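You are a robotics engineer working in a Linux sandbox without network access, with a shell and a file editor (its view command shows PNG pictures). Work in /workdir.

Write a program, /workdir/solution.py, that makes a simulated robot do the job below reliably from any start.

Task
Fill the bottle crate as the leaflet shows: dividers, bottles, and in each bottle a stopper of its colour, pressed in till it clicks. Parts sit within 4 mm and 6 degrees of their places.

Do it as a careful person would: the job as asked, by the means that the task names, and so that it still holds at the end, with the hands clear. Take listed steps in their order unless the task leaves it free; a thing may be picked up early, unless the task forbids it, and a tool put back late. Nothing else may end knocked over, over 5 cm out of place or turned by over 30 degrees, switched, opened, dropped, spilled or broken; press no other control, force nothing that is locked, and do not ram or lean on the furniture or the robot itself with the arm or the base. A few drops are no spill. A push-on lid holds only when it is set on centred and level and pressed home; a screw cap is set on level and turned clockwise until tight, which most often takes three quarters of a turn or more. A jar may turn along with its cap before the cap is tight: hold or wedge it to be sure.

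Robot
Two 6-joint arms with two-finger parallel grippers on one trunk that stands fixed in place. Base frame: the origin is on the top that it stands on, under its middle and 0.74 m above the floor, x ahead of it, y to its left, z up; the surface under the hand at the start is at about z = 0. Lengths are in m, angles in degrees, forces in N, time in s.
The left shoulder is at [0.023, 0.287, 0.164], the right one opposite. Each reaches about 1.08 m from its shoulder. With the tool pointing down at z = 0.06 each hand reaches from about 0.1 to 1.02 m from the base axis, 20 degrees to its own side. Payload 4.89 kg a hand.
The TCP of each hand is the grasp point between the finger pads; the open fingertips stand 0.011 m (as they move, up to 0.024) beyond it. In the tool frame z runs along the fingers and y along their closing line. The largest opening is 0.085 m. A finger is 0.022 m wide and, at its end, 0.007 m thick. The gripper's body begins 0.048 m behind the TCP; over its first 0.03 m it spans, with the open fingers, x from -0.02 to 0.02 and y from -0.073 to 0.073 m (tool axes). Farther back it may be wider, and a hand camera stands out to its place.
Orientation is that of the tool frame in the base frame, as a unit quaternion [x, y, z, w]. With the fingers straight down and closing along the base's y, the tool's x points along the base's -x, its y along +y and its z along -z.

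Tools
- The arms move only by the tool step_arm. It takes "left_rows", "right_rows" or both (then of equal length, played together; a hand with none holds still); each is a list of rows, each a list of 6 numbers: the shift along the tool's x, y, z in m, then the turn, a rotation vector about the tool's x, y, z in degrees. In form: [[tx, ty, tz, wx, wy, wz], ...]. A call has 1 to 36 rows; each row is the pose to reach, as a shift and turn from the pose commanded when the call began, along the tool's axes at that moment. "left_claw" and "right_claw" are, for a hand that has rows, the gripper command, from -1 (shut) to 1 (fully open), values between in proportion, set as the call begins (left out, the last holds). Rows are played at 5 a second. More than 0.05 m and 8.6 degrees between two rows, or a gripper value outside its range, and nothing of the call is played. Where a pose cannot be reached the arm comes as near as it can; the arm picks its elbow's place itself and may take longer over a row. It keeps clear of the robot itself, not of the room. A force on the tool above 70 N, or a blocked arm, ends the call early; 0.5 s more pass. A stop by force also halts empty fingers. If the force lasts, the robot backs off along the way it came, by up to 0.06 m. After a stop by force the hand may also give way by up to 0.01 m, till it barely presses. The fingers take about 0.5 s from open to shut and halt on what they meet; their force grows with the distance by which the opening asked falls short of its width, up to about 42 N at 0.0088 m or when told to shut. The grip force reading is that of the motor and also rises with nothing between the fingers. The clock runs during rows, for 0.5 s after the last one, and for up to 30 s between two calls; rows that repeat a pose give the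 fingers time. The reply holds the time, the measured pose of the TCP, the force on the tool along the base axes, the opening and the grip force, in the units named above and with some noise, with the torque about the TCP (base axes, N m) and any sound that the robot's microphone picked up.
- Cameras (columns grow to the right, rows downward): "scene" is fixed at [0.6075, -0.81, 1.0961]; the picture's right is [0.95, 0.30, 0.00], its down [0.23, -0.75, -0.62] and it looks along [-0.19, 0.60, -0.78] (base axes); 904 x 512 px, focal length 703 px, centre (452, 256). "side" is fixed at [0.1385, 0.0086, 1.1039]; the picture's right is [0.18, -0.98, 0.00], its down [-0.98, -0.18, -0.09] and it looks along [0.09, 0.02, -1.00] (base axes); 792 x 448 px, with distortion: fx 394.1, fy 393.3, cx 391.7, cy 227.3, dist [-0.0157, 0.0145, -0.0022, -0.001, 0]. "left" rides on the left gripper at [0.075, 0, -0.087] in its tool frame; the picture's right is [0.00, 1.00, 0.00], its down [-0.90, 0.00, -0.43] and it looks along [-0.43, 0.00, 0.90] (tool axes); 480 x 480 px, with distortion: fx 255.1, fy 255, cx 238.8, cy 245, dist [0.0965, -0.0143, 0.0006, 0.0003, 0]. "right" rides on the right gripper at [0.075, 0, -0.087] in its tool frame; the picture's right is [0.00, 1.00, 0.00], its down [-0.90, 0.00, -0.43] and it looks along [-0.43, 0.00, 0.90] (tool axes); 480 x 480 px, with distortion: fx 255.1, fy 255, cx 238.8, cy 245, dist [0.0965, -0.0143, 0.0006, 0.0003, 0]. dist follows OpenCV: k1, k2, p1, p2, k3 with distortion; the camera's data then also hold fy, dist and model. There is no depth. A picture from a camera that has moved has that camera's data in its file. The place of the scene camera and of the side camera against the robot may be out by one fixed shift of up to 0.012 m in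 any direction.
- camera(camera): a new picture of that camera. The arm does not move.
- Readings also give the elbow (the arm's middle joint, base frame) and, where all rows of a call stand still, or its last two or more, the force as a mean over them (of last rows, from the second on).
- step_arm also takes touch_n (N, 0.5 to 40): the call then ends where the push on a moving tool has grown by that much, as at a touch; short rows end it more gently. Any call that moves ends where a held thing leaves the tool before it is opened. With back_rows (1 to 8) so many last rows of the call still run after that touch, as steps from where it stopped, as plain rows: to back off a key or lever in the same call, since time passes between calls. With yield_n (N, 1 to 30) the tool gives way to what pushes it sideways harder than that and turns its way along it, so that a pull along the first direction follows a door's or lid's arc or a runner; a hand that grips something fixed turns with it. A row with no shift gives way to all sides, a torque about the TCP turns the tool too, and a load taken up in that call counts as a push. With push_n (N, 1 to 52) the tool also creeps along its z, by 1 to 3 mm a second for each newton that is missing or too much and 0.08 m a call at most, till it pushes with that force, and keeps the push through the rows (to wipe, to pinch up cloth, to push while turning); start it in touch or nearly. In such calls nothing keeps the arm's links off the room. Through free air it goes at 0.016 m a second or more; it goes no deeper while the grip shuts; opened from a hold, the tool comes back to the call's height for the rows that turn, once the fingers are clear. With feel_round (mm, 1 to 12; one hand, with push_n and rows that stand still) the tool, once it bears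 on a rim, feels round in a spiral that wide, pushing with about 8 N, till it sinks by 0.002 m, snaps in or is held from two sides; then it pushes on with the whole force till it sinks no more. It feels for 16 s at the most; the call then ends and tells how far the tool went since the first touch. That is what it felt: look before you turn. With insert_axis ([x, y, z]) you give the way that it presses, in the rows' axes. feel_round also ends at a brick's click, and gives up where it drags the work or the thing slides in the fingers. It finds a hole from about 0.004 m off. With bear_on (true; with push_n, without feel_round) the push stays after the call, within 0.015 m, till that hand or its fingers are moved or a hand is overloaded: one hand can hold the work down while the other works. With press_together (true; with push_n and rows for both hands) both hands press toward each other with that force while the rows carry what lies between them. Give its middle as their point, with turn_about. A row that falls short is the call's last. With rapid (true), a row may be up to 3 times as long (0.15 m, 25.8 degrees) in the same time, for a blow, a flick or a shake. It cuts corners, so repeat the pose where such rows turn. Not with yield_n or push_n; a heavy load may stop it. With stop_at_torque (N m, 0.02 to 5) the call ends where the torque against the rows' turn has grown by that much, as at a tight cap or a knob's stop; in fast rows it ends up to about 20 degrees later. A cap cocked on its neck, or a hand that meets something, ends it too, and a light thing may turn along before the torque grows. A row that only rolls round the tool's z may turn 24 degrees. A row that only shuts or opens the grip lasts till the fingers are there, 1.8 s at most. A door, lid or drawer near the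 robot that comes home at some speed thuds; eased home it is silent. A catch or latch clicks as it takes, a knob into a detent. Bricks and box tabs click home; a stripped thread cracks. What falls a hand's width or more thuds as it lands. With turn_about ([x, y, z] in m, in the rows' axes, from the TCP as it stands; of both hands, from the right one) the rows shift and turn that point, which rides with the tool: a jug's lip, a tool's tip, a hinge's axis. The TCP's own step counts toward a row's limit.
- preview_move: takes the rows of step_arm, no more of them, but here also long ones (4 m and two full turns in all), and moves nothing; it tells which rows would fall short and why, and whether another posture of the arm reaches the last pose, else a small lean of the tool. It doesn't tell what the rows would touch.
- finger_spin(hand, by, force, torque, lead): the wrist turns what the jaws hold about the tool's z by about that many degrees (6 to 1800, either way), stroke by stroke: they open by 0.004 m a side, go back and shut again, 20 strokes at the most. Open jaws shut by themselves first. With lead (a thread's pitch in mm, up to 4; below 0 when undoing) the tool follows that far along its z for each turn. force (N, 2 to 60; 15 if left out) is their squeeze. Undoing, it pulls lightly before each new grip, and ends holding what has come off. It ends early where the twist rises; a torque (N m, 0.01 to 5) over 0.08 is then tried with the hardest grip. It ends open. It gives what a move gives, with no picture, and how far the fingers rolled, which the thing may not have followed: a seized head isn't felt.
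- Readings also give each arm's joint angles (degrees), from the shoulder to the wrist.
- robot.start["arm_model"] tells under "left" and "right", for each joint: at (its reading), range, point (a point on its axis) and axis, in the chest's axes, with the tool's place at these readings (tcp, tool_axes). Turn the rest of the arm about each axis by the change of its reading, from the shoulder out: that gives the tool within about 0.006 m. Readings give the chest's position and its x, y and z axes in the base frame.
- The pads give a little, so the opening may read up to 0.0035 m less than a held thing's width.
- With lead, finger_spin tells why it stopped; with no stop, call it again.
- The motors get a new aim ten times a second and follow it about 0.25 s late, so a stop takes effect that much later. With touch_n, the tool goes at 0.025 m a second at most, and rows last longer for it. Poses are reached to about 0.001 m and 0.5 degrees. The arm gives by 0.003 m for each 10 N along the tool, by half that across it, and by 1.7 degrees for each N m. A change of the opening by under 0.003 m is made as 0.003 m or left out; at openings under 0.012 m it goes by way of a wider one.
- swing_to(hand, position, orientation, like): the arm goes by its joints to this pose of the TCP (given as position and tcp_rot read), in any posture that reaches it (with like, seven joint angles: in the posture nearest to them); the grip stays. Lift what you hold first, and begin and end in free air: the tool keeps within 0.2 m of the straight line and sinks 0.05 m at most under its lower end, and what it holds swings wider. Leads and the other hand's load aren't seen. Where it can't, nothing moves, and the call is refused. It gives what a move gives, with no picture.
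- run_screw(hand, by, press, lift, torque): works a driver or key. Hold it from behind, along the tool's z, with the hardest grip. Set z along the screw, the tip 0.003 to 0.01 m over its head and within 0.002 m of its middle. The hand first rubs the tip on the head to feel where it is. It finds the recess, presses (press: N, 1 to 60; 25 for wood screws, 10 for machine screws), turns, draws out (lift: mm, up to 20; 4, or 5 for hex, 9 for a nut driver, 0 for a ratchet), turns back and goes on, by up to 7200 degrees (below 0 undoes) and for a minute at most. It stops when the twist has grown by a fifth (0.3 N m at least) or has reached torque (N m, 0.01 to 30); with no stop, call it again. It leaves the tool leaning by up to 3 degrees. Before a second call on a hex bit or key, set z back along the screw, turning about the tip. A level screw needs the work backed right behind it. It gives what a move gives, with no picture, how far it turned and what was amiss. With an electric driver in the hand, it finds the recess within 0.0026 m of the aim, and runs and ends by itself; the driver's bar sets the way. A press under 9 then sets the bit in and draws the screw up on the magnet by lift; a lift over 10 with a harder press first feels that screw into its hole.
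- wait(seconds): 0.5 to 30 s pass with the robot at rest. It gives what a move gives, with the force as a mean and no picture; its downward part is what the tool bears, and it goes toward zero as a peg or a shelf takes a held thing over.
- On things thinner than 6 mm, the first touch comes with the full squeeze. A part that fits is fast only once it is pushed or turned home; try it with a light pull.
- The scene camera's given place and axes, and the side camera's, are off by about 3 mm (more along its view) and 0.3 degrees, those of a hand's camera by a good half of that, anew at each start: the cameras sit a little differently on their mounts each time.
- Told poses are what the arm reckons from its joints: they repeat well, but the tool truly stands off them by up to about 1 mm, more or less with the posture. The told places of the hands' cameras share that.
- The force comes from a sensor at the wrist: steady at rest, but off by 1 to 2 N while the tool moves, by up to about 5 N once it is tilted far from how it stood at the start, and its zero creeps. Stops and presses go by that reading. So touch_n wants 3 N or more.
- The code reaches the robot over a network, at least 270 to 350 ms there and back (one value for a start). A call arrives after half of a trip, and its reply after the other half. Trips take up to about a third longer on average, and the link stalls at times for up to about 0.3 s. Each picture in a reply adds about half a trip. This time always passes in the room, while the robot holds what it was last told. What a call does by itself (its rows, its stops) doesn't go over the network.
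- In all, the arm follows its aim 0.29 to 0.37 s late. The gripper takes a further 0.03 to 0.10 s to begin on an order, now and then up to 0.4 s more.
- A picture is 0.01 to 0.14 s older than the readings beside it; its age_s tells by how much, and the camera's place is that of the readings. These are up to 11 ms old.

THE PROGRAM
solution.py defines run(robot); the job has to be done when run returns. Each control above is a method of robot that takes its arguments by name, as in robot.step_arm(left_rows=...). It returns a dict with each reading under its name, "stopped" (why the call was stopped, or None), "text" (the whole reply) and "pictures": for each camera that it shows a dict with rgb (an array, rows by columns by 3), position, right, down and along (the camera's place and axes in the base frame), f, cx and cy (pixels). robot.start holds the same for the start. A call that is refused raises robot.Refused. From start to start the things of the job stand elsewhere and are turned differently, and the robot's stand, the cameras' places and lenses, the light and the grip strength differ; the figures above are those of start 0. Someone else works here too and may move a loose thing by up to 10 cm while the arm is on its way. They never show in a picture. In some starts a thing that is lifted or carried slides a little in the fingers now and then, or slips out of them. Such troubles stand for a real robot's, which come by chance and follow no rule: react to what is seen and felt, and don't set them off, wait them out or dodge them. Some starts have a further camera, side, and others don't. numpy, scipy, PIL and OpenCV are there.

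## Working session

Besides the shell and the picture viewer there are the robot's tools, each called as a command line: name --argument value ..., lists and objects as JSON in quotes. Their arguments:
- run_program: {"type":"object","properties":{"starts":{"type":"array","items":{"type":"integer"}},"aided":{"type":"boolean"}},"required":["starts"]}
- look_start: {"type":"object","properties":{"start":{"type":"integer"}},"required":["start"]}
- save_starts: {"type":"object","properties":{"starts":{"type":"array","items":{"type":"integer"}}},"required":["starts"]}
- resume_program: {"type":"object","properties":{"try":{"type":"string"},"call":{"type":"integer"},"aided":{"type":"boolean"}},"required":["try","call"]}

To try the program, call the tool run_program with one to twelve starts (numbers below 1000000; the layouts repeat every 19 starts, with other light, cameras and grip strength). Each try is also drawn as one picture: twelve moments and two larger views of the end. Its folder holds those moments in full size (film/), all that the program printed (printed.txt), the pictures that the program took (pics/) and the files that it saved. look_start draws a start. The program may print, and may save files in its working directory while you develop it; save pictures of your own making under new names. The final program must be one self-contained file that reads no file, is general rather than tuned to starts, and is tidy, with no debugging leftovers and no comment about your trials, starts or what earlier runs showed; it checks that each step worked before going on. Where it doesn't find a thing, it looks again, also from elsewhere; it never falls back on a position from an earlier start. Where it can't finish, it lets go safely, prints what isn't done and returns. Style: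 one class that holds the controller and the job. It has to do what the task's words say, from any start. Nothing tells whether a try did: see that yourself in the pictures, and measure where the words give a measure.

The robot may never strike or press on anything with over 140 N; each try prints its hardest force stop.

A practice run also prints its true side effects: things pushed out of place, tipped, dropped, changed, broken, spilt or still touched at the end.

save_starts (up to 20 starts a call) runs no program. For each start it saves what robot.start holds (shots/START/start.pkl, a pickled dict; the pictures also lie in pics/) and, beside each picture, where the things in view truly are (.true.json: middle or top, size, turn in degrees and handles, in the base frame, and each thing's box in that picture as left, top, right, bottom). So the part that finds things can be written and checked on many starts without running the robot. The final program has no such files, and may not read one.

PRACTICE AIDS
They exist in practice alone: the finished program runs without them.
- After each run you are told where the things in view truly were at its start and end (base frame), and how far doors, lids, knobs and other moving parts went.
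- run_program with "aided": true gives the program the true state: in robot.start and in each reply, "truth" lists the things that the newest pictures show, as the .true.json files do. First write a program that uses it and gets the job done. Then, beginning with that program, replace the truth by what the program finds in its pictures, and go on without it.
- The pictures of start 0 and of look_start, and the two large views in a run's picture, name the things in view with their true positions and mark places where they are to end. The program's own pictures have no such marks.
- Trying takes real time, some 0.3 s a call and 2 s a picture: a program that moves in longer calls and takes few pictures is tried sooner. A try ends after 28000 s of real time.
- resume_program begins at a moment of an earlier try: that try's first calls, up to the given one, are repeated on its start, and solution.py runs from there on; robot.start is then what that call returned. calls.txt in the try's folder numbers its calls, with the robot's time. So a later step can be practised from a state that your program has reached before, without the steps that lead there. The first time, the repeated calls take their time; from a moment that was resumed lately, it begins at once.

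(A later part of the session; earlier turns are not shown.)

```bash
cd /workdir && sed -n 1,330p src/50_job.py
```

```text
    # ------------------------------------------------------------------ handling parts

    @classmethod
    @functools.cache
    def holds_of(cls, kind):
        """The ways to hold a part, each with the tool's pose in the part's frame.

        hover: the distance from which the hand looks first. direct: whether it suits the part's seat.
        """
        def holds(width, site, past, hover, leans, direct, cost=0):
            return [SimpleNamespace(
                width=width, opening=width + 0.016, hover=hover, cost=cost,
                lean=lean, direct=direct and abs(lean) <= 45,
                tool=cls.backed_off(site @ cls.tool_pose((0, 0, 0), 0, lean), cls.fingertip(width) - past))
                for lean in leans]

        if kind == "divider":
            faces, corner = cls.pose((-0.025, 0, 0.048)), cls.pose((-0.034, 0, 0.056))
            edges = [cls.pose((x, 0, 0.032), 0, -90) @ cls.pose(yaw=yaw)
                     for x in (-0.045, -0.028) for yaw in (-90, 90)]
            return (holds(0.006, faces, 0.006, 0.07, (0,), True)
                    + holds(0.006, faces, 0.006, 0.07, (-15,), True, cost=0.5)
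                    + holds(0.006, faces, 0.006, 0.07, (7, 20, 30, -30), True, cost=1)
                    + holds(0.006, corner, 0.006, 0.07, (-45,), True, cost=1)
                    + [hold for site in edges
                       for hold in holds(0.064, site, 0.004, 0.07, (-75, -45, 0, 45, 75), False)])
        if kind == "bottle":
            neck, body = cls.pose((0, 0, 0.145)), cls.pose((0, 0, 0.06))
            return (holds(0.03, neck, 0.02, 0.065, range(-45, 46, 15), True)
                    + holds(0.05, body, 0.012, 0.07, (-75, -60, 60, 75), False))
        return holds(0.03, cls.pose((0, 0, 0.022)), 0.006, 0.055, range(-165, 181, 15), True)

    @classmethod
    @functools.cache
    def turns_of(cls, kind, step=15):
        """The turns about its own axis that leave a part as it is."""
        return np.array([cls.pose(yaw=yaw) for yaw in range(0, 360, 180 if kind == "divider" else step)])

    def workable(self, poses):
        """Which tool poses do not point up and are among those that close along the most level line."""
        slant = np.abs(poses[:, 2, 1])
        return (self.tilt_of(poses) > 100) & (slant < slant.min() + 0.12)

    @staticmethod
    def target(pose, hover, around=(), cost=0, **more):
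        """A pose for a part. hover: the height from which it is lowered. around: what it may touch."""
        return SimpleNamespace(pose=pose, hover=hover, around=around, cost=cost, **more)

    @staticmethod
    def aside_for(load):
        """How far beside its target a part hovers, along the tool's level axes, so that it hides nothing."""
        if load.thing.kind == "stopper" and load.hold.direct:
            return np.array([0.0015 * max(load.hold.lean, 0), 0, 0])
        return np.array([0.012, -0.015, 0]) * (load.thing.kind == "divider")

    def placings(self, hand, load, targets):
        """The ways to bring a load down on one of the targets, as options."""
        options, turns = [], self.turns_of(load.thing.kind)
        for target in targets:
            poses = target.pose @ turns @ np.linalg.inv(load.grip)
            usable = self.workable(poses)
            if not usable.any():
                continue
            heights = np.linspace(target.hover, 0, 4)
            tracks = np.array([[self.raised(pose, height) for height in heights] for pose in poses[usable]])
            for track in tracks:
                aside = self.apply(self.pose(yaw=self.yaw_of(track[0])), self.aside_for(load))
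                track[:2, :3, 3] += aside, aside / 2
            scene = dict(opening=load.hold.opening, ignore=[load.thing, *target.around])
            costs = self.rate(hand, tracks, load=load, **scene)
            leaving = self.rate(hand, self.backed_off(tracks[:, -1:], load.hold.hover), **scene)
            costs[np.isinf(leaving)] = np.inf
            options += [self.option(hand, track, cost, ignore=target.around, target=target, turn=turn)
                        for track, cost, turn in zip(tracks, costs + target.cost, turns[usable])]
        return options

    def grasps(self, part, targets, direct=False):
        """The ways to take a part that also let it be brought to one of the targets, as options."""
        options, ignore = [], [part, *self.things_under(part)]
        for hand, hold in itertools.product(self.HANDS, self.holds_of(part.kind)):
            poses = part.pose @ self.turns_of(part.kind) @ hold.tool
            poses = poses[self.workable(poses)]
            if direct and not hold.direct or not len(poses):
                continue
            tracks = np.array([self.grasp_track(part, hold, pose) for pose in poses])
            costs = self.rate(hand, tracks, opening=hold.opening, ignore=ignore) + hold.cost
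            costs += 0.25 * self.hold_uses[hand, id(hold)]
            rise = tracks[:, -1, 2, 3] - poses[:, 2, 3]
            costs += np.where(rise < 0.007, 150 * rise, np.inf)
            if np.isinf(costs).all():
                continue
            load = SimpleNamespace(thing=part, hold=hold, grip=np.linalg.inv(hold.tool))
            for placing in sorted(self.placings(hand, load, targets), key=lambda o: o.cost)[:1]:
                options += [self.option(hand, track, cost, hold.opening, ignore, placing.track[0],
                                        part=part, hold=hold)
                            for track, cost in zip(tracks, costs + placing.cost) if np.isfinite(cost)]
        return options

    def could_take(self, part, pose, targets, direct=False):
        """Whether there would be a grasp for a part if it were at another pose."""
        now, part.pose = part.pose, pose
        options = self.grasps(part, targets, direct)
        part.pose = now
        return bool(options)

    def things_under(self, part):
        """The wooden things whose tops are no higher than the part's lowest point."""
        return [thing for thing in self.things if thing.kind in ("rack", "block", "crate")
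                and getattr(self, thing.kind.upper())[2] < self.bottom_of(part) + 0.005]

    def grasp_track(self, part, hold, grasp):
        """Hover, half way, lifted and grasp. The grasp is raised until the fingers clear the ground."""
        spheres = self.gripper_spheres(hold.width)
        lowest = np.min(self.apply(grasp, spheres[:, :3])[:, 2] - spheres[:, 3])
        grasp = self.raised(grasp, max(self.bottom_of(part) + 0.0015 - lowest, 0))
        return np.array([self.backed_off(grasp, hold.hover), self.backed_off(grasp, hold.hover / 2),
                         self.raised(grasp, 0.025), grasp])

    def allowing_for_lag(self, hand, goal):
        """The pose to command so that the tool, which stands a little off its aim, gets to a goal."""
        return self.pose((self.aim[hand] - self.measured(hand))[:3, 3] * (1, 1, 0)) @ goal

    def pick(self, option, spots):
        """Looks at the part that the hand has come to, takes it and lifts it. Does nothing if the
        part rests otherwise than the grasp was planned for.

        spots: where it is to be set down, if it is not to go to its seat.
        """
        hand, part, hold = option.hand, option.part, option.hold
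        if not self.measure(part, self.look(hand)):
            self.doubt(part)
        if part.kind == "divider" and self.tilt_of(part.pose) < 25:
            part.pose = self.righted(part.pose)
        poses = part.pose @ self.turns_of(part.kind, 1) @ hold.tool
        nearest = np.argmin(np.abs(poses - option.track[-1]).sum(axis=(1, 2)))
        track = self.grasp_track(part, hold, poses[nearest])
        joints = self.joints_for(hand, track)
        gaps = self.clearance(hand, joints, hold.opening, ignore=option.ignore, other=None)
        shift = self.offset(option.track[-1], track[-1])
        if np.linalg.norm(shift[:3]) > 0.012 or np.linalg.norm(shift[3:]) > 15 or gaps.min() < 0.002:
            return
        self.move(hand, self.backed_off(track[-1], hold.hover * 0.7))
        if self.feel(hand, self.allowing_for_lag(hand, track[-1]), 0.005, 5) > 0.003:
            raise RuntimeError(f"the fingers met something on their way to the {part.kind}")
        self.set_fingers(hand, 0)
        if abs(self.opening(hand) - hold.width) > 0.0035:
            raise RuntimeError(f"the fingers did not close on the {part.kind}")
        lift = max(self.ground_under(self.middle_of(part)) - self.bottom_of(part), 0) + 0.02
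        back = [self.target(part.pose, lift + 0.02, self.known("rack"))] * bool(self.tilt_of(part.pose) < 2)
        self.held[hand] = SimpleNamespace(thing=part, hold=hold, grip=np.linalg.solve(track[-1], part.pose),
                                          spots=spots or back, tries=0 if spots else 3, place=None)
        part.clues, part.packed, part.askew = [], False, False
        self.move(hand, self.raised(self.aim[hand], lift), stride=0.015)

    def righted(self, pose):
        """A leaning divider's pose once level fingers have shut on it. Tilted ones may jam it in its slot."""
        top = self.pose((0, 0, 0.8 * self.DIVIDER[2]))
        lean = np.degrees(np.arctan2(pose[2, 1], pose[2, 2]))
        return self.displaced(pose @ top, (0, 0, 0, -lean, 0, 0)) @ np.linalg.inv(top)

    def doubt(self, thing):
        """A thing did not show in a close view: the second time, it is taken off the map."""
        thing.misses += 1
        if thing.misses > 1 and not thing.packed:
            self.forget(thing)
        raise RuntimeError(f"the {thing.kind} does not show where it should be")

    def release(self, hand, pose):
        """Lets go of a part that has come to rest at a pose, draws back and looks that it stays."""
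        load, self.held[hand] = self.held[hand], None
        load.thing.pose = pose
        load.thing.askew = bool(load.thing.kind == "divider" and self.tilt_of(pose) > 30)
        self.set_fingers(hand, load.hold.opening)
        self.move(hand, self.backed_off(self.aim[hand], load.hold.hover))
        if not self.measure(load.thing, self.look(hand)) and not load.thing.packed:
            self.lose(hand, load.thing, "did not stay as it was set down")

    def stands_for(self, part):
        """The places where a part can be set down, as lists of targets, the most useful ones first."""
        if part.kind == "divider":
            return [self.spots_near(part, self.pose()), self.spots_at_crate()]
        return [self.spots_near(part, rest) for rest in self.resting_poses(part.kind)[:3]]

    def spots_at_crate(self):
        """A divider cannot be righted in one grip. On end against the crate's wall, it can be taken anew."""
        crate, on_end = self.crate(), self.resting_poses("divider")[-1]
        inside = [self.pose((self.CELL_PITCH / 2, side * 0.042, self.CRATE_FLOOR), side * 90, 9)
                  for side in (-1, 1)]
        outside = [self.pose((side * (self.CRATE[0] / 2 + 0.016), y, 0), 90 + side * 90, 9)
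                   for side in (-1, 1) for y in (-0.03, 0.03)]
        return [self.target(crate.pose @ foot @ self.pose(yaw=yaw) @ on_end, 0.09, [crate], cost)
                for feet, cost in ((inside, 0), (outside, 1)) for foot in feet for yaw in (-90, 90)]

    def openness(self, part):
        """How good a place each cell of the table is for a part: free, well seen and within reach."""
        room = self.room_at(self.cells, [part])
        from_feet = np.minimum(*(np.linalg.norm(self.cells - foot, axis=-1) for foot in self.foot.values()))
        low, high = self.table_edges
        inner = np.all((self.cells[..., :2] > low + 0.1) & (self.cells[..., :2] < high - 0.15), axis=-1)
        worth = (np.minimum(room, 0.14) + np.minimum(from_feet, 0.3) - self.unseen / 5
                 - 0.2 * np.linalg.norm((self.cells - part.pose[:3, 3])[..., :2], axis=-1))
        return np.where(inner & (room > 0.05), worth, -np.inf)

    def spots_near(self, part, rest):
        """Free places on the table on which a part can be left in a resting pose, as targets."""
        worth, targets = self.openness(part), []
        round_about = part.kind != "divider" and abs(rest[2, 2]) > 0.99
        for rank in range(5):
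            cell = self.cells[np.unravel_index(np.argmax(worth), worth.shape)]
            worth[np.linalg.norm(self.cells - cell, axis=-1) < 0.11] = -np.inf
            targets += [self.target(self.pose((*cell[:2], 0), yaw) @ rest, 0.04, cost=0.2 * rank)
                        for yaw in range(0, 360, 360 if round_about else 45)]
        return targets

    def carry(self, hand, targets):
        """Takes the held part over the best of the targets. Returns that option, or None.

        The more often a step has called for this, the less readily the same hold is chosen again.
        """
        load = self.held[hand]
        self.hold_uses[hand, id(load.hold)] += 1
        return self.go_to_best(self.placings(hand, load, targets))

    def goal_for(self, option, place):
        """The tool's pose that brings the held part, as it now sits in the fingers, to a place.

        None if that is far from what the option was planned for, or if the arm has no room for it.
        """
        load = self.held[option.hand]
        goal = place @ np.linalg.inv(load.grip)
        track = [self.raised(goal, height) for height in np.linspace(option.target.hover, 0, 4)]
        gaps = self.clearance(option.hand, self.joints_for(option.hand, track), load.hold.opening, load,
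                              option.ignore, other=None)
        shift = self.offset(option.track[-1], goal)
        return goal if np.linalg.norm(shift[:3]) < 0.012 and gaps.min() > 0 else None

    def put_down(self, hand):
        """Sets the held part down where it is meant to go, or else in any way that it can. The fingers
        first open just enough for it to settle between them."""
        load = self.held[hand]
        for spots, _ in itertools.product((load.spots, *self.stands_for(load.thing)), range(2)):
            option = self.carry(hand, spots)
            if option is None:
                continue
            self.measure_load(hand, self.look(hand))
            place = option.target.pose @ option.turn
            goal = self.goal_for(option, place)
            if goal is not None:
                self.move(hand, self.raised(goal, option.target.hover - 0.015))
                self.feel(hand, self.raised(goal, -0.006), 0.002, 4)
                self.set_fingers(hand, load.hold.width + 0.0065)
                return self.release(hand, place)
        self.feel(hand, self.raised(self.aim[hand], -0.005 - self.bottom_of(load.thing)), 0.005, 4)
        self.held[hand] = None
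        self.set_fingers(hand, load.hold.opening)
        self.move(hand, self.backed_off(self.aim[hand], load.hold.hover))
        self.lose(hand, load.thing, "had to be let go where it was")

    def ways_out(self, part, ignore, target):
        """The best moves of a part over the table, each with its cost: those after which there is room
        to take it, or else those toward the open. A divider follows the fingers in a gentle turn."""
        middle, spheres = self.middle_of(part), self.part_spheres(part)
        steps = np.array([np.r_[self.pose(yaw=yaw)[:3, 0], bend] * far
                          for yaw in range(0, 360, 20) for far in (0.025, 0.05, 0.09, 0.14)
                          for bend in (range(-400, 401, 200) if part.kind == "divider" else [0])])
        moves = np.array([[self.pose(middle + step[:3], step[3]) @ self.pose(-middle)
                           for step in np.linspace(0, last, 8)] for last in steps])
        poses, (low, high) = moves @ part.pose, self.table_edges
        centres = spheres[:, :3] @ poses[..., :3, :3].swapaxes(2, 3) + poses[..., None, :3, 3]
        inside = np.minimum(centres[..., :2] - low, high - centres[..., :2]).min(axis=-1) - 0.05
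        rooms = np.minimum(self.room_at(centres, ignore), inside) - spheres[:, 3]
        least = rooms.min(axis=2)
        clashes = np.maximum(np.minimum(least[:, 0], 0.003) - least.min(axis=1), 0)
        goal = self.spots_near(part, self.pose())[0].pose[:3, 3]
        costs = (np.linalg.norm(steps * (5, 5, 0, 0.005), axis=1)
                 + 3 * np.linalg.norm(middle + steps[:, :3] - goal, axis=1) + 300 * clashes
                 - 30 * np.minimum(rooms[:, -1], 0.05).mean(axis=1)
                 - 50 * np.minimum(least, 0.01).mean(axis=1))
        order, targets = np.argsort(costs), [target, *itertools.chain(*self.stands_for(part))]
        useful = (index for index in order[:50]
                  if clashes[index] < 0.003 and self.could_take(part, poses[index, -1], targets))
        return [(moves[index, -1], costs[index]) for index in list(itertools.islice(useful, 4)) or order[:4]]

    def pulls(self, part, target):
        """The ways to draw a part over the table, as options: under the fingertips, or a stopper also in
        any pinch that there is room for."""
        ignore, middle = [part, *self.things_under(part)], self.middle_of(part)
        spheres = self.part_spheres(part)
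        top = np.max(self.apply(part.pose, spheres[:, :3])[:, 2] + spheres[:, 3])
        contacts = [(False, 0.04 * (part.kind == "divider"), top, 0, 3)]
        if part.kind == "stopper":
            low = self.bottom_of(part) + 0.008
            contacts += [(True, 0.048, low, aside, 50 * abs(aside)) for aside in (-0.008, 0, 0.008)]
        options = []
        for (move, cost), hand, (pinch, opening, height, aside, handicap) in itertools.product(
                self.ways_out(part, ignore, target), self.HANDS, contacts):
            poses = [self.tool_pose((*middle[:2], height), yaw, lean)
                     @ self.pose((aside, 0, -self.fingertip(opening)))
                     for yaw in range(0, 360, 15) for lean in range(-30, 31, 15)]
            tracks = np.array([[self.raised(pose, 0.05), *self.between(pose, move @ pose, (0, 0.5, 1))]
                               for pose in poses])
            costs = self.rate(hand, tracks, opening=opening, ignore=ignore) + cost + handicap
            options += [self.option(hand, track, cost, opening, ignore, move=move, pinch=pinch)
                        for track, cost in zip(tracks, costs)]
        return options

    def drag(self, part, option):
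        """Draws a part that lies too close to something away from it. Does nothing if a first close
        look at the part changes what is known of it."""
        hand, touch = option.hand, option.track[1]
        if not part.measured and self.measure(part, self.look(hand)):
            return
        if option.pinch:
            self.feel(hand, touch, 0.003, 4)
            self.set_fingers(hand, 0)
            self.feel(hand, self.raised(option.move @ self.aim[hand], 0.003), 0.004, 8)
            self.set_fingers(hand, option.opening)
        elif self.feel(hand, self.raised(touch, -0.012), 0.002, 3):
            way = self.between(self.aim[hand], option.move @ self.aim[hand], np.linspace(0, 1, 36))
            self.play(hand, way, push_n=6 if part.kind == "divider" else 4)
        part.pose, part.clues, part.measured = option.move @ part.pose, [], False
        self.move(hand, self.raised(self.aim[hand], 0.07), opening=0.05)
        if not self.measure(part, self.look(hand)):
            self.forget(part)

    # ------------------------------------------------------------------ the job

    def seats(self):
        """The leaflet's steps. The crate's x runs from left to right, as the robot sees it.
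```

```bash
cd /workdir && sed -n 331,580p src/50_job.py; cat src/90_run.py
```

```text
        entry: how deep the part goes into its seat.
        """
        pitch, floor = self.CELL_PITCH, self.CRATE_FLOOR
        seats = [SimpleNamespace(kind="divider", colour=None, pose=self.pose((x, 0, floor), 90), entry=0.062)
                 for x in (-pitch / 2, pitch / 2)]
        for kind, height, entry in (("bottle", floor, 0.064), ("stopper", floor + self.STOPPER_SEAT, 0.014)):
            seats += [SimpleNamespace(kind=kind, colour=colour, entry=entry,
                                      pose=self.pose((column * pitch, y, height)))
                      for column, colour in enumerate(self.COLUMNS, -1) for y in (pitch / 2, -pitch / 2)]
        return seats

    def crate(self):
        return max(self.need("crate"), key=lambda thing: thing.quality)

    def occupant(self, seat, kind=None):
        """The part that sits in a seat, or the one of another kind in the same cell."""
        place = self.crate().pose @ seat.pose
        for thing in self.known(kind or seat.kind, seat.colour):
            if thing.packed and np.linalg.norm(self.offset(place, thing.pose)[:2]) < 0.02:
                return thing
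        return None

    def target_for(self, seat):
        """Where a seat is now; base is the thing that takes the part."""
        crate = self.crate()
        if seat.kind == "stopper":
            bottle = self.occupant(seat, "bottle")
            if bottle is None:
                raise RuntimeError("the stopper's bottle is not in its cell")
            mouth = self.raised(bottle.pose, self.STOPPER_SEAT)
            return self.target(mouth, seat.entry + 0.05, [bottle], base=bottle)
        dividers = [thing for thing in self.known("divider") if thing.packed]
        return self.target(crate.pose @ seat.pose, seat.entry + 0.03, [crate, *dividers], base=crate)

    def fetch(self, seat):
        """Picks up a part for a seat, or else something that has to be set down anew first."""
        parts = self.need(seat.kind, seat.colour, lambda thing: not thing.packed)
        target = self.target_for(seat)
        for options, spots in self.plans(parts, target):
            option = self.go_to_best(options)
            if option:
                return self.pick(option, spots)
        for part in parts:
            if part.kind == "stopper" or self.bottom_of(part) + 0.03 > self.middle_of(part)[2]:
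                option = self.go_to_best(self.pulls(part, target))
                if option:
                    return self.drag(part, option)
        for part in parts:
            self.forget(part)
        raise RuntimeError(f"no {seat.kind} can be reached")

    def plans(self, parts, target):
        """Grasps to try, each with the spots where the thing is then set down, if it is."""
        direct = [self.grasps(part, [target], direct=True) for part in parts]
        for options in sorted(filter(None, direct), key=lambda options: min(o.cost for o in options)):
            yield options, []
        for thing, spots, handy in self.detours(parts):
            if self.grasps(thing, spots):
                spots = [spot for spot in spots
                         if not handy or self.could_take(thing, spot.pose, [target], direct=True)]
                yield self.grasps(thing, spots), spots

    def detours(self, parts):
        """Things to set down elsewhere, each with the spots for it and whether these have to be handy
        for the seat: a part that has to be turned upright, or a bottle that stands in the way."""
        upset = [part for part in parts if self.tilt_of(part.pose) > 30]
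        yield from ((part, spots, True) for part in upset for spots in self.stands_for(part))
        centres = np.array([*self.foot.values(), *(part.pose[:3, 3] for part in parts)])
        distances = {t.serial: np.linalg.norm(centres - t.pose[:3, 3], axis=1).min() for t in self.things}
        for bottle in sorted(self.known("bottle"), key=lambda t: distances[t.serial]):
            if not bottle.packed and bottle not in parts and distances[bottle.serial] < 0.15:
                yield bottle, self.spots_near(bottle, self.pose()), False
        upright = [part for part in parts if part not in upset]
        yield from ((part, spots, True) for part in upright for spots in self.stands_for(part))
        yield from ((part, spots, False) for part in upset for spots in self.stands_for(part))

    def way_in(self, load, goal, entry):
        """The tool's poses from just above a seat into its mouth.

        A divider goes in corner first and bears on that groove's end, so that the other corner fits.
        """
        if load.thing.kind != "divider":
            return [self.raised(goal, entry + height) for height in (0.006, -0.008)]
        side = np.sign(np.linalg.inv(load.grip)[0, 3])
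        corner = load.grip @ self.pose((side * self.DIVIDER[0] / 2, 0, 0.005))
        return [self.raised(goal, entry + height) @ corner @ self.pose((side * push, 0, 0), 0, side * tilt)
                @ np.linalg.inv(corner)
                for height, push, tilt in ((0.006, -0.002, 6), (-0.005, -0.002, 6), (-0.005, 0.001, 6),
                                           (-0.005, 0.001, 0), (-0.011, 0.0007, 0))]

    def lower_into(self, hand, goal, entry):
        """Lowers the held part by touch; where it lands on the rim, it tries beside that spot.

        Returns how far above its seat the part has stopped.
        """
        load = self.held[hand]
        self.move(hand, self.raised(self.way_in(load, goal, entry)[0], 0.002), stride=0.015)
        goal = self.allowing_for_lag(hand, goal)
        level = self.pose(yaw=self.yaw_of(goal))[:3, :3]
        snug = load.thing.kind == "divider"
        for shift in np.array(self.ROUND_GROOVE if snug else self.ROUND_MOUTH) / 1000:
            start, *way = self.way_in(load, self.pose(level @ shift) @ goal, entry)
            way[-1] = self.raised(way[-1], -shift[2])
            if shift.any():
                self.move(hand, start)
            if self.feel(hand, way, 0.001, 4) < 0.002:
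                break
        else:
            return entry
        end = self.raised(way[-1], goal[2, 3] - way[-1][2, 3])
        for height, stride, touch in ((0.005, 0.003, 20 if snug else 5), (-0.005, 0.001, 5)):
            short = height + self.feel(hand, self.raised(end, height), stride, touch)
            if short > height + 0.001:
                break
        return short

    def insert(self, hand, seat):
        """Brings the held part over its seat, lines it up by sight and lowers it in."""
        load, target = self.held[hand], self.target_for(seat)
        load.tries -= 1
        load.place = None
        option = self.carry(hand, [target])
        if option is None:
            raise RuntimeError(f"no free way to the {seat.kind}'s seat")
        view = self.look(hand)
        if not self.measure(target.base, view):
            self.doubt(target.base)
        self.measure_load(hand, view)
        place = self.target_for(seat).pose @ option.turn
        goal = self.goal_for(option, place)
        if goal is None:
            load.tries += 1
            return
        load.place, clicks = place, self.clicks
        short = self.lower_into(hand, goal, seat.entry)
        if short > (0.012 if seat.kind == "divider" else 0.006):
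            raise RuntimeError(f"the {seat.kind} stopped {short * 1000:.0f} mm above its seat")
        load.thing.packed, load.thing.home = True, seat.kind == "stopper" and self.clicks > clicks
        self.release(hand, place)

    def press_home(self, part):
        """Presses a packed part with the shut fingertips: a divider lightly, to be sure that it is
        flush, and a stopper harder and harder until it clicks."""
        def is_home():
            return self.clicks > clicks if stopper else self.measured(hand)[2, 3] < above[2] + 0.003

        stopper, ignore = part.kind == "stopper", [part, self.crate()]
        above = (*part.pose[:2, 3], self.shapes_of([part])[0][:, 2].max() + self.fingertip(0))
        tracks = np.array([[self.raised(self.tool_pose(above, yaw), height) for height in (0.05, 0.025, 0)]
                           for yaw in range(0, 360, 15)])
        options = [self.option(hand, track, cost, 0, ignore) for hand in self.HANDS
                   for track, cost in zip(tracks, self.rate(hand, tracks, opening=0.02, ignore=ignore))]
        option = self.go_to_best(options)
        if option is None:
            raise RuntimeError(f"no free way to press the {part.kind}")
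        hand, clicks = option.hand, self.clicks
        if self.feel(hand, self.raised(option.track[-1], -0.008), 0.003, 4) < 0.002:
            self.lose(hand, part, "is not in its seat")
        for force in (12, 22, 32, 42, 52) if stopper else (12,):
            if not is_home():
                self.play(hand, [self.aim[hand]] * 8, push_n=force)
        part.home = is_home()
        self.move(hand, option.track[0])
        if stopper and not part.home:
            raise RuntimeError("the stopper did not click")
        if not part.home:
            self.lose(hand, part, "sticks out of its seat")

    def recover(self):
        """After trouble: empty fingers open, a hand that is down among things rises, and what has
        fallen is looked for."""
        if self.last_pose is not None:
            hand, start = self.last_pose
            self.failed_poses.append(self.last_pose)
            self.last_pose = None
            if not self.held[hand] and self.opening(hand) < 0.07:
                self.set_fingers(hand, self.opening(hand) + 0.014)
            if np.linalg.norm(self.offset(self.aim[hand], start)[:3]) < 0.12:
                self.move(hand, self.raised(self.aim[hand], max(start[2, 3] - self.aim[hand][2, 3], 0)))
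        if self.lost:
            (hand, part, seat_pose), self.lost = self.lost, None
            self.robot.wait(seconds=2)
            if seat_pose is not None:
                part.pose, part.packed = seat_pose, True
                self.things.append(part)
                if not self.measure(part, self.look(hand)):
                    self.forget(part)
            self.explore(self.all_found)

    def advance(self, seat):
        """Takes the next action toward filling a seat. Returns whether it is filled."""
        if not self.surveyed:
            self.survey()
        hand = next((hand for hand in self.HANDS if self.held[hand]), None)
        part = None if hand else self.occupant(seat)
        if hand and self.held[hand].tries:
            self.insert(hand, seat)
        elif hand:
            self.put_down(hand)
        elif part is None:
            self.fetch(seat)
        elif seat.kind != "bottle" and not part.home:
            self.press_home(part)
        else:
            return True
        return False

    def complete(self, seat):
        """Works on one step until it is done. Returns whether it is."""
        self.failed_poses, self.hold_uses = [], collections.Counter()
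        troubled, troubles = False, 0
        for _ in range(40):
            try:
                if troubled:
                    self.recover()
                troubled = False
                if self.advance(seat):
                    return True
            except Exception as trouble:
                troubled, troubles = True, troubles + 1
                print(f"Trying again: {trouble}.")
                if troubles > 12:
                    break
        return False

    def withdraw(self):
        """Sets down what is still held and takes both hands up, clear of everything."""
        for hand in self.HANDS:
            try:
                self.recover()
                if self.held[hand]:
                    self.put_down(hand)
                poses = self.skeleton(hand, self.rest_postures(hand)[:6])[0]
                self.go_to_best([self.option(hand, pose[None], rank) for rank, pose in enumerate(poses)])
            except Exception as trouble:
                print(f"The {hand} hand could not be withdrawn: {trouble}.")

    def run(self):
        left = list(itertools.dropwhile(self.complete, self.seats()))
        self.withdraw()
        names = [" ".join(filter(None, (seat.colour, seat.kind))) for seat in left]
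        print("Not done: " + ", ".join(names) + "." if left else "The crate is filled.")


def run(robot):
    CrateFiller(robot).run()
```

```bash
cd /workdir && cat src/dev_stuck_tail.py && ./mk real stuck && ./story runs/045_start86 "" 600 | tail -60 | cut -c1-200
```

```text
class Stuck(Real):
    """the first insertion of each divider leaves it tilted, one end on the rim"""
    def seats(s): return super().seats()[:2]
    def complete(s,seat): s.armed=True; return super().complete(seat)
    def lower_into(s,hand,goal,entry):
        if not s.armed: return super().lower_into(hand,goal,entry)
        s.armed=False; L=s.held[hand]; side=np.sign(np.linalg.inv(L.grip)[0,3])
        corner=L.grip@s.pose((side*s.DIVIDER[0]/2,0,0.005))
        P=lambda h,p,t: s.raised(goal,entry+h)@corner@s.pose((side*p,0,0),0,side*t)@np.linalg.inv(corner)
        s.move(hand,P(.008,-.004,6)); s.feel(hand,[P(-.004,-.003,6),P(-.02,-.008,16),P(-.035,-.014,22)],.002,8); print('STUCK'); return 0
CLS=Stuck
stopper cream:  !left arm did not get where it was sent: None. Pls15 ins press => True
stopper green:  Prs15 !stopper does not show. Prs45 put Prs45 Prs47 ins ins press !stopper did not click. press => True
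END t 770.5 cpu 81
```

run_program --starts '[80,87,88]' --aided true

```text
start 80: the program ran to its end; ended at 314 s after 153 calls; force stops 0; side effects: none; picture: runs/046_start80/film.png
truly, at the start (base frame, m): slotted divider middle [0.528, -0.208, 0.044], turned -31.0 degrees; slotted divider middle [0.499, -0.256, 0.044], turned -31.0 degrees; cream liqueur bottle middle [0.269, 0.092, 0.075], turned 120.0 degrees; cream liqueur bottle middle [0.259, 0.324, 0.075], turned -70.0 degrees; red liqueur bottle middle [0.192, 0.194, 0.075], turned -164.0 degrees; red liqueur bottle middle [0.438, 0.023, 0.075], turned 69.0 degrees; green liqueur bottle middle [0.167, 0.062, 0.075], turned -145.0 degrees; green liqueur bottle middle [0.389, 0.149, 0.075], turned -64.0 degrees; cream stopper middle [0.016, -0.124, 0.015], turned -173.0 degrees; cream stopper middle [0.476, -0.05, 0.015], turned -23.0 degrees; red stopper middle [0.123, -0.059, 0.015], turned 2.0 degrees; red stopper middle [0.405, -0.375, 0.015], turned 117.0 degrees; green stopper middle [0.374, -0.238, 0.015], turned -119.0 degrees; green stopper middle [0.149, -0.325, 0.015], turned -97.0 degrees; leaflet middle [0.619, 0.125, 0.133], turned -89.0 degrees; divider rack middle [0.514, -0.232, 0.013], turned -31.0 degrees
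truly, at the end (base frame, m): slotted divider middle [0.312, -0.029, 0.04], turned 0.0 degrees; slotted divider middle [0.312, -0.09, 0.04], turned 0.0 degrees; cream liqueur bottle middle [0.269, 0.092, 0.075], turned 120.0 degrees; cream liqueur bottle middle [0.259, 0.324, 0.075], turned -70.0 degrees; red liqueur bottle middle [0.192, 0.194, 0.075], turned -164.0 degrees; red liqueur bottle middle [0.438, 0.023, 0.075], turned 69.0 degrees; green liqueur bottle middle [0.167, 0.062, 0.075], turned -145.0 degrees; green liqueur bottle middle [0.389, 0.149, 0.075], turned -64.0 degrees; cream stopper middle [0.016, -0.124, 0.015], turned -173.0 degrees; cream stopper middle [0.476, -0.05, 0.015], turned -23.0 degrees; red stopper middle [0.123, -0.059, 0.015], turned 2.0 degrees; red stopper middle [0.405, -0.375, 0.015], turned 117.0 degrees; green stopper middle [0.374, -0.238, 0.015], turned -119.0 degrees; green stopper middle [0.149, -0.325, 0.015], turned -97.0 degrees; leaflet middle [0.619, 0.125, 0.133], turned -89.0 degrees; bottle crate middle [0.312, -0.06, 0.035], turned -90.0 degrees

start 87: the program ran to its end; ended at 291 s after 144 calls; force stops 0; side effects: none; picture: runs/046_start87/film.png
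truly, at the start (base frame, m): slotted divider middle [0.565, -0.188, 0.044], turned -12.0 degrees; slotted divider middle [0.554, -0.243, 0.044], turned -12.0 degrees; cream liqueur bottle middle [0.447, 0.284, 0.075], turned 38.0 degrees; cream liqueur bottle middle [0.513, 0.066, 0.075], turned 7.0 degrees; red liqueur bottle middle [0.143, 0.133, 0.075], turned 86.0 degrees; red liqueur bottle middle [0.359, 0.197, 0.075], turned 36.0 degrees; green liqueur bottle middle [0.255, 0.25, 0.075], turned -46.0 degrees; green liqueur bottle middle [0.381, 0.383, 0.075], turned 115.0 degrees; cream stopper middle [0.203, -0.07, 0.015], turned 29.0 degrees; cream stopper middle [0.444, -0.207, 0.015], turned 24.0 degrees; red stopper middle [0.182, -0.162, 0.015], turned -48.0 degrees; red stopper middle [0.49, -0.418, 0.015], turned -81.0 degrees; green stopper middle [0.189, -0.338, 0.015], turned -101.0 degrees; green stopper middle [0.554, -0.364, 0.015], turned -123.0 degrees; leaflet middle [0.673, 0.105, 0.133], turned -91.0 degrees; bottle crate middle [0.36, -0.01, 0.035], turned -90.0 degrees
truly, at the end (base frame, m): slotted divider middle [0.361, 0.021, 0.04], turned 0.0 degrees; slotted divider middle [0.361, -0.041, 0.04], turned 0.0 degrees; cream liqueur bottle middle [0.447, 0.284, 0.075], turned 38.0 degrees; cream liqueur bottle middle [0.513, 0.066, 0.075], turned 7.0 degrees; red liqueur bottle middle [0.143, 0.133, 0.075], turned 86.0 degrees; red liqueur bottle middle [0.359, 0.197, 0.075], turned 36.0 degrees; green liqueur bottle middle [0.255, 0.25, 0.075], turned -46.0 degrees; green liqueur bottle middle [0.381, 0.383, 0.075], turned 115.0 degrees; cream stopper middle [0.203, -0.07, 0.015], turned 29.0 degrees; cream stopper middle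 [0.444, -0.207, 0.015], turned 24.0 degrees; red stopper middle [0.182, -0.162, 0.015], turned -48.0 degrees; red stopper middle [0.49, -0.418, 0.015], turned -81.0 degrees; green stopper middle [0.189, -0.338, 0.015], turned -101.0 degrees; green stopper middle [0.554, -0.364, 0.015], turned -123.0 degrees; bottle crate middle [0.361, -0.01, 0.035], turned -90.0 degrees; leaflet middle [0.673, 0.105, 0.133], turned -91.0 degrees

start 88: the program ran to its end; ended at 309 s after 153 calls; force stops 0; side effects: none; picture: runs/046_start88/film.png
truly, at the start (base frame, m): slotted divider middle [0.505, -0.197, 0.044], turned 0.0 degrees; slotted divider middle [0.505, -0.253, 0.044], turned 0.0 degrees; cream liqueur bottle middle [0.197, 0.047, 0.075], turned 99.0 degrees; cream liqueur bottle middle [0.498, 0.161, 0.075], turned 148.0 degrees; red liqueur bottle middle [0.374, 0.245, 0.075], turned -8.0 degrees; red liqueur bottle middle [0.524, -0.124, 0.075], turned -141.0 degrees; green liqueur bottle middle [0.386, 0.38, 0.075], turned -18.0 degrees; green liqueur bottle middle [0.32, 0.159, 0.075], turned 117.0 degrees; cream stopper middle [0.215, -0.035, 0.015], turned -14.0 degrees; cream stopper middle [0.649, -0.242, 0.015], turned 12.0 degrees; red stopper middle [0.121, -0.158, 0.015], turned 54.0 degrees; red stopper middle [0.55, -0.318, 0.015], turned 14.0 degrees; green stopper middle [0.225, -0.12, 0.015], turned 41.0 degrees; green stopper middle [0.147, -0.338, 0.015], turned 33.0 degrees; leaflet middle [0.668, 0.14, 0.133], turned -88.0 degrees; divider rack middle [0.505, -0.225, 0.013], turned 0.0 degrees
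truly, at the end (base frame, m): slotted divider middle [0.363, -0.042, 0.04], turned 0.0 degrees; slotted divider middle [0.363, 0.02, 0.04], turned 0.0 degrees; cream liqueur bottle middle [0.197, 0.047, 0.075], turned 99.0 degrees; cream liqueur bottle middle [0.498, 0.161, 0.075], turned 148.0 degrees; red liqueur bottle middle [0.374, 0.245, 0.075], turned -8.0 degrees; red liqueur bottle middle [0.524, -0.124, 0.075], turned -141.0 degrees; green liqueur bottle middle [0.386, 0.38, 0.075], turned -18.0 degrees; green liqueur bottle middle [0.32, 0.159, 0.075], turned 117.0 degrees; cream stopper middle [0.215, -0.035, 0.015], turned -14.0 degrees; cream stopper middle [0.649, -0.242, 0.015], turned 12.0 degrees; red stopper middle [0.121, -0.158, 0.015], turned 54.0 degrees; red stopper middle [0.55, -0.318, 0.015], turned 14.0 degrees; green stopper middle [0.225, -0.12, 0.015], turned 41.0 degrees; green stopper middle [0.147, -0.338, 0.015], turned 33.0 degrees; bottle crate middle [0.363, -0.011, 0.035], turned -90.0 degrees
```

```bash
cd /workdir && cp -r src v/src_ctx13 && ./mk && wc -l solution.py && awk 'length>110' solution.py | wc -l && grep -n "^class \|^def \|^import\|^from" solution.py && grep -n -i "truth\|open(\|imwrite\|debug\|pickle\|todo\|start [0-9]\|trial" solution.py; grep -n "print(" solution.py; python3 -m pyflakes solution.py 2>&1 | head
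```

```text
2022 solution.py
0
2:import collections
3:import functools
4:import itertools
5:import re
6:from types import SimpleNamespace
8:import cv2
9:import numpy as np
10:from scipy import ndimage
11:from scipy.optimize import least_squares
12:from scipy.spatial.transform import Rotation
15:class CrateFiller:
2021:def run(robot):
1997:                print(f"Trying again: {trouble}.")
2012:                print(f"The {hand} hand could not be withdrawn: {trouble}.")
2018:        print("Not done: " + ", ".join(names) + "." if left else "The crate is filled.")
python3.13: No module named pyflakes
```

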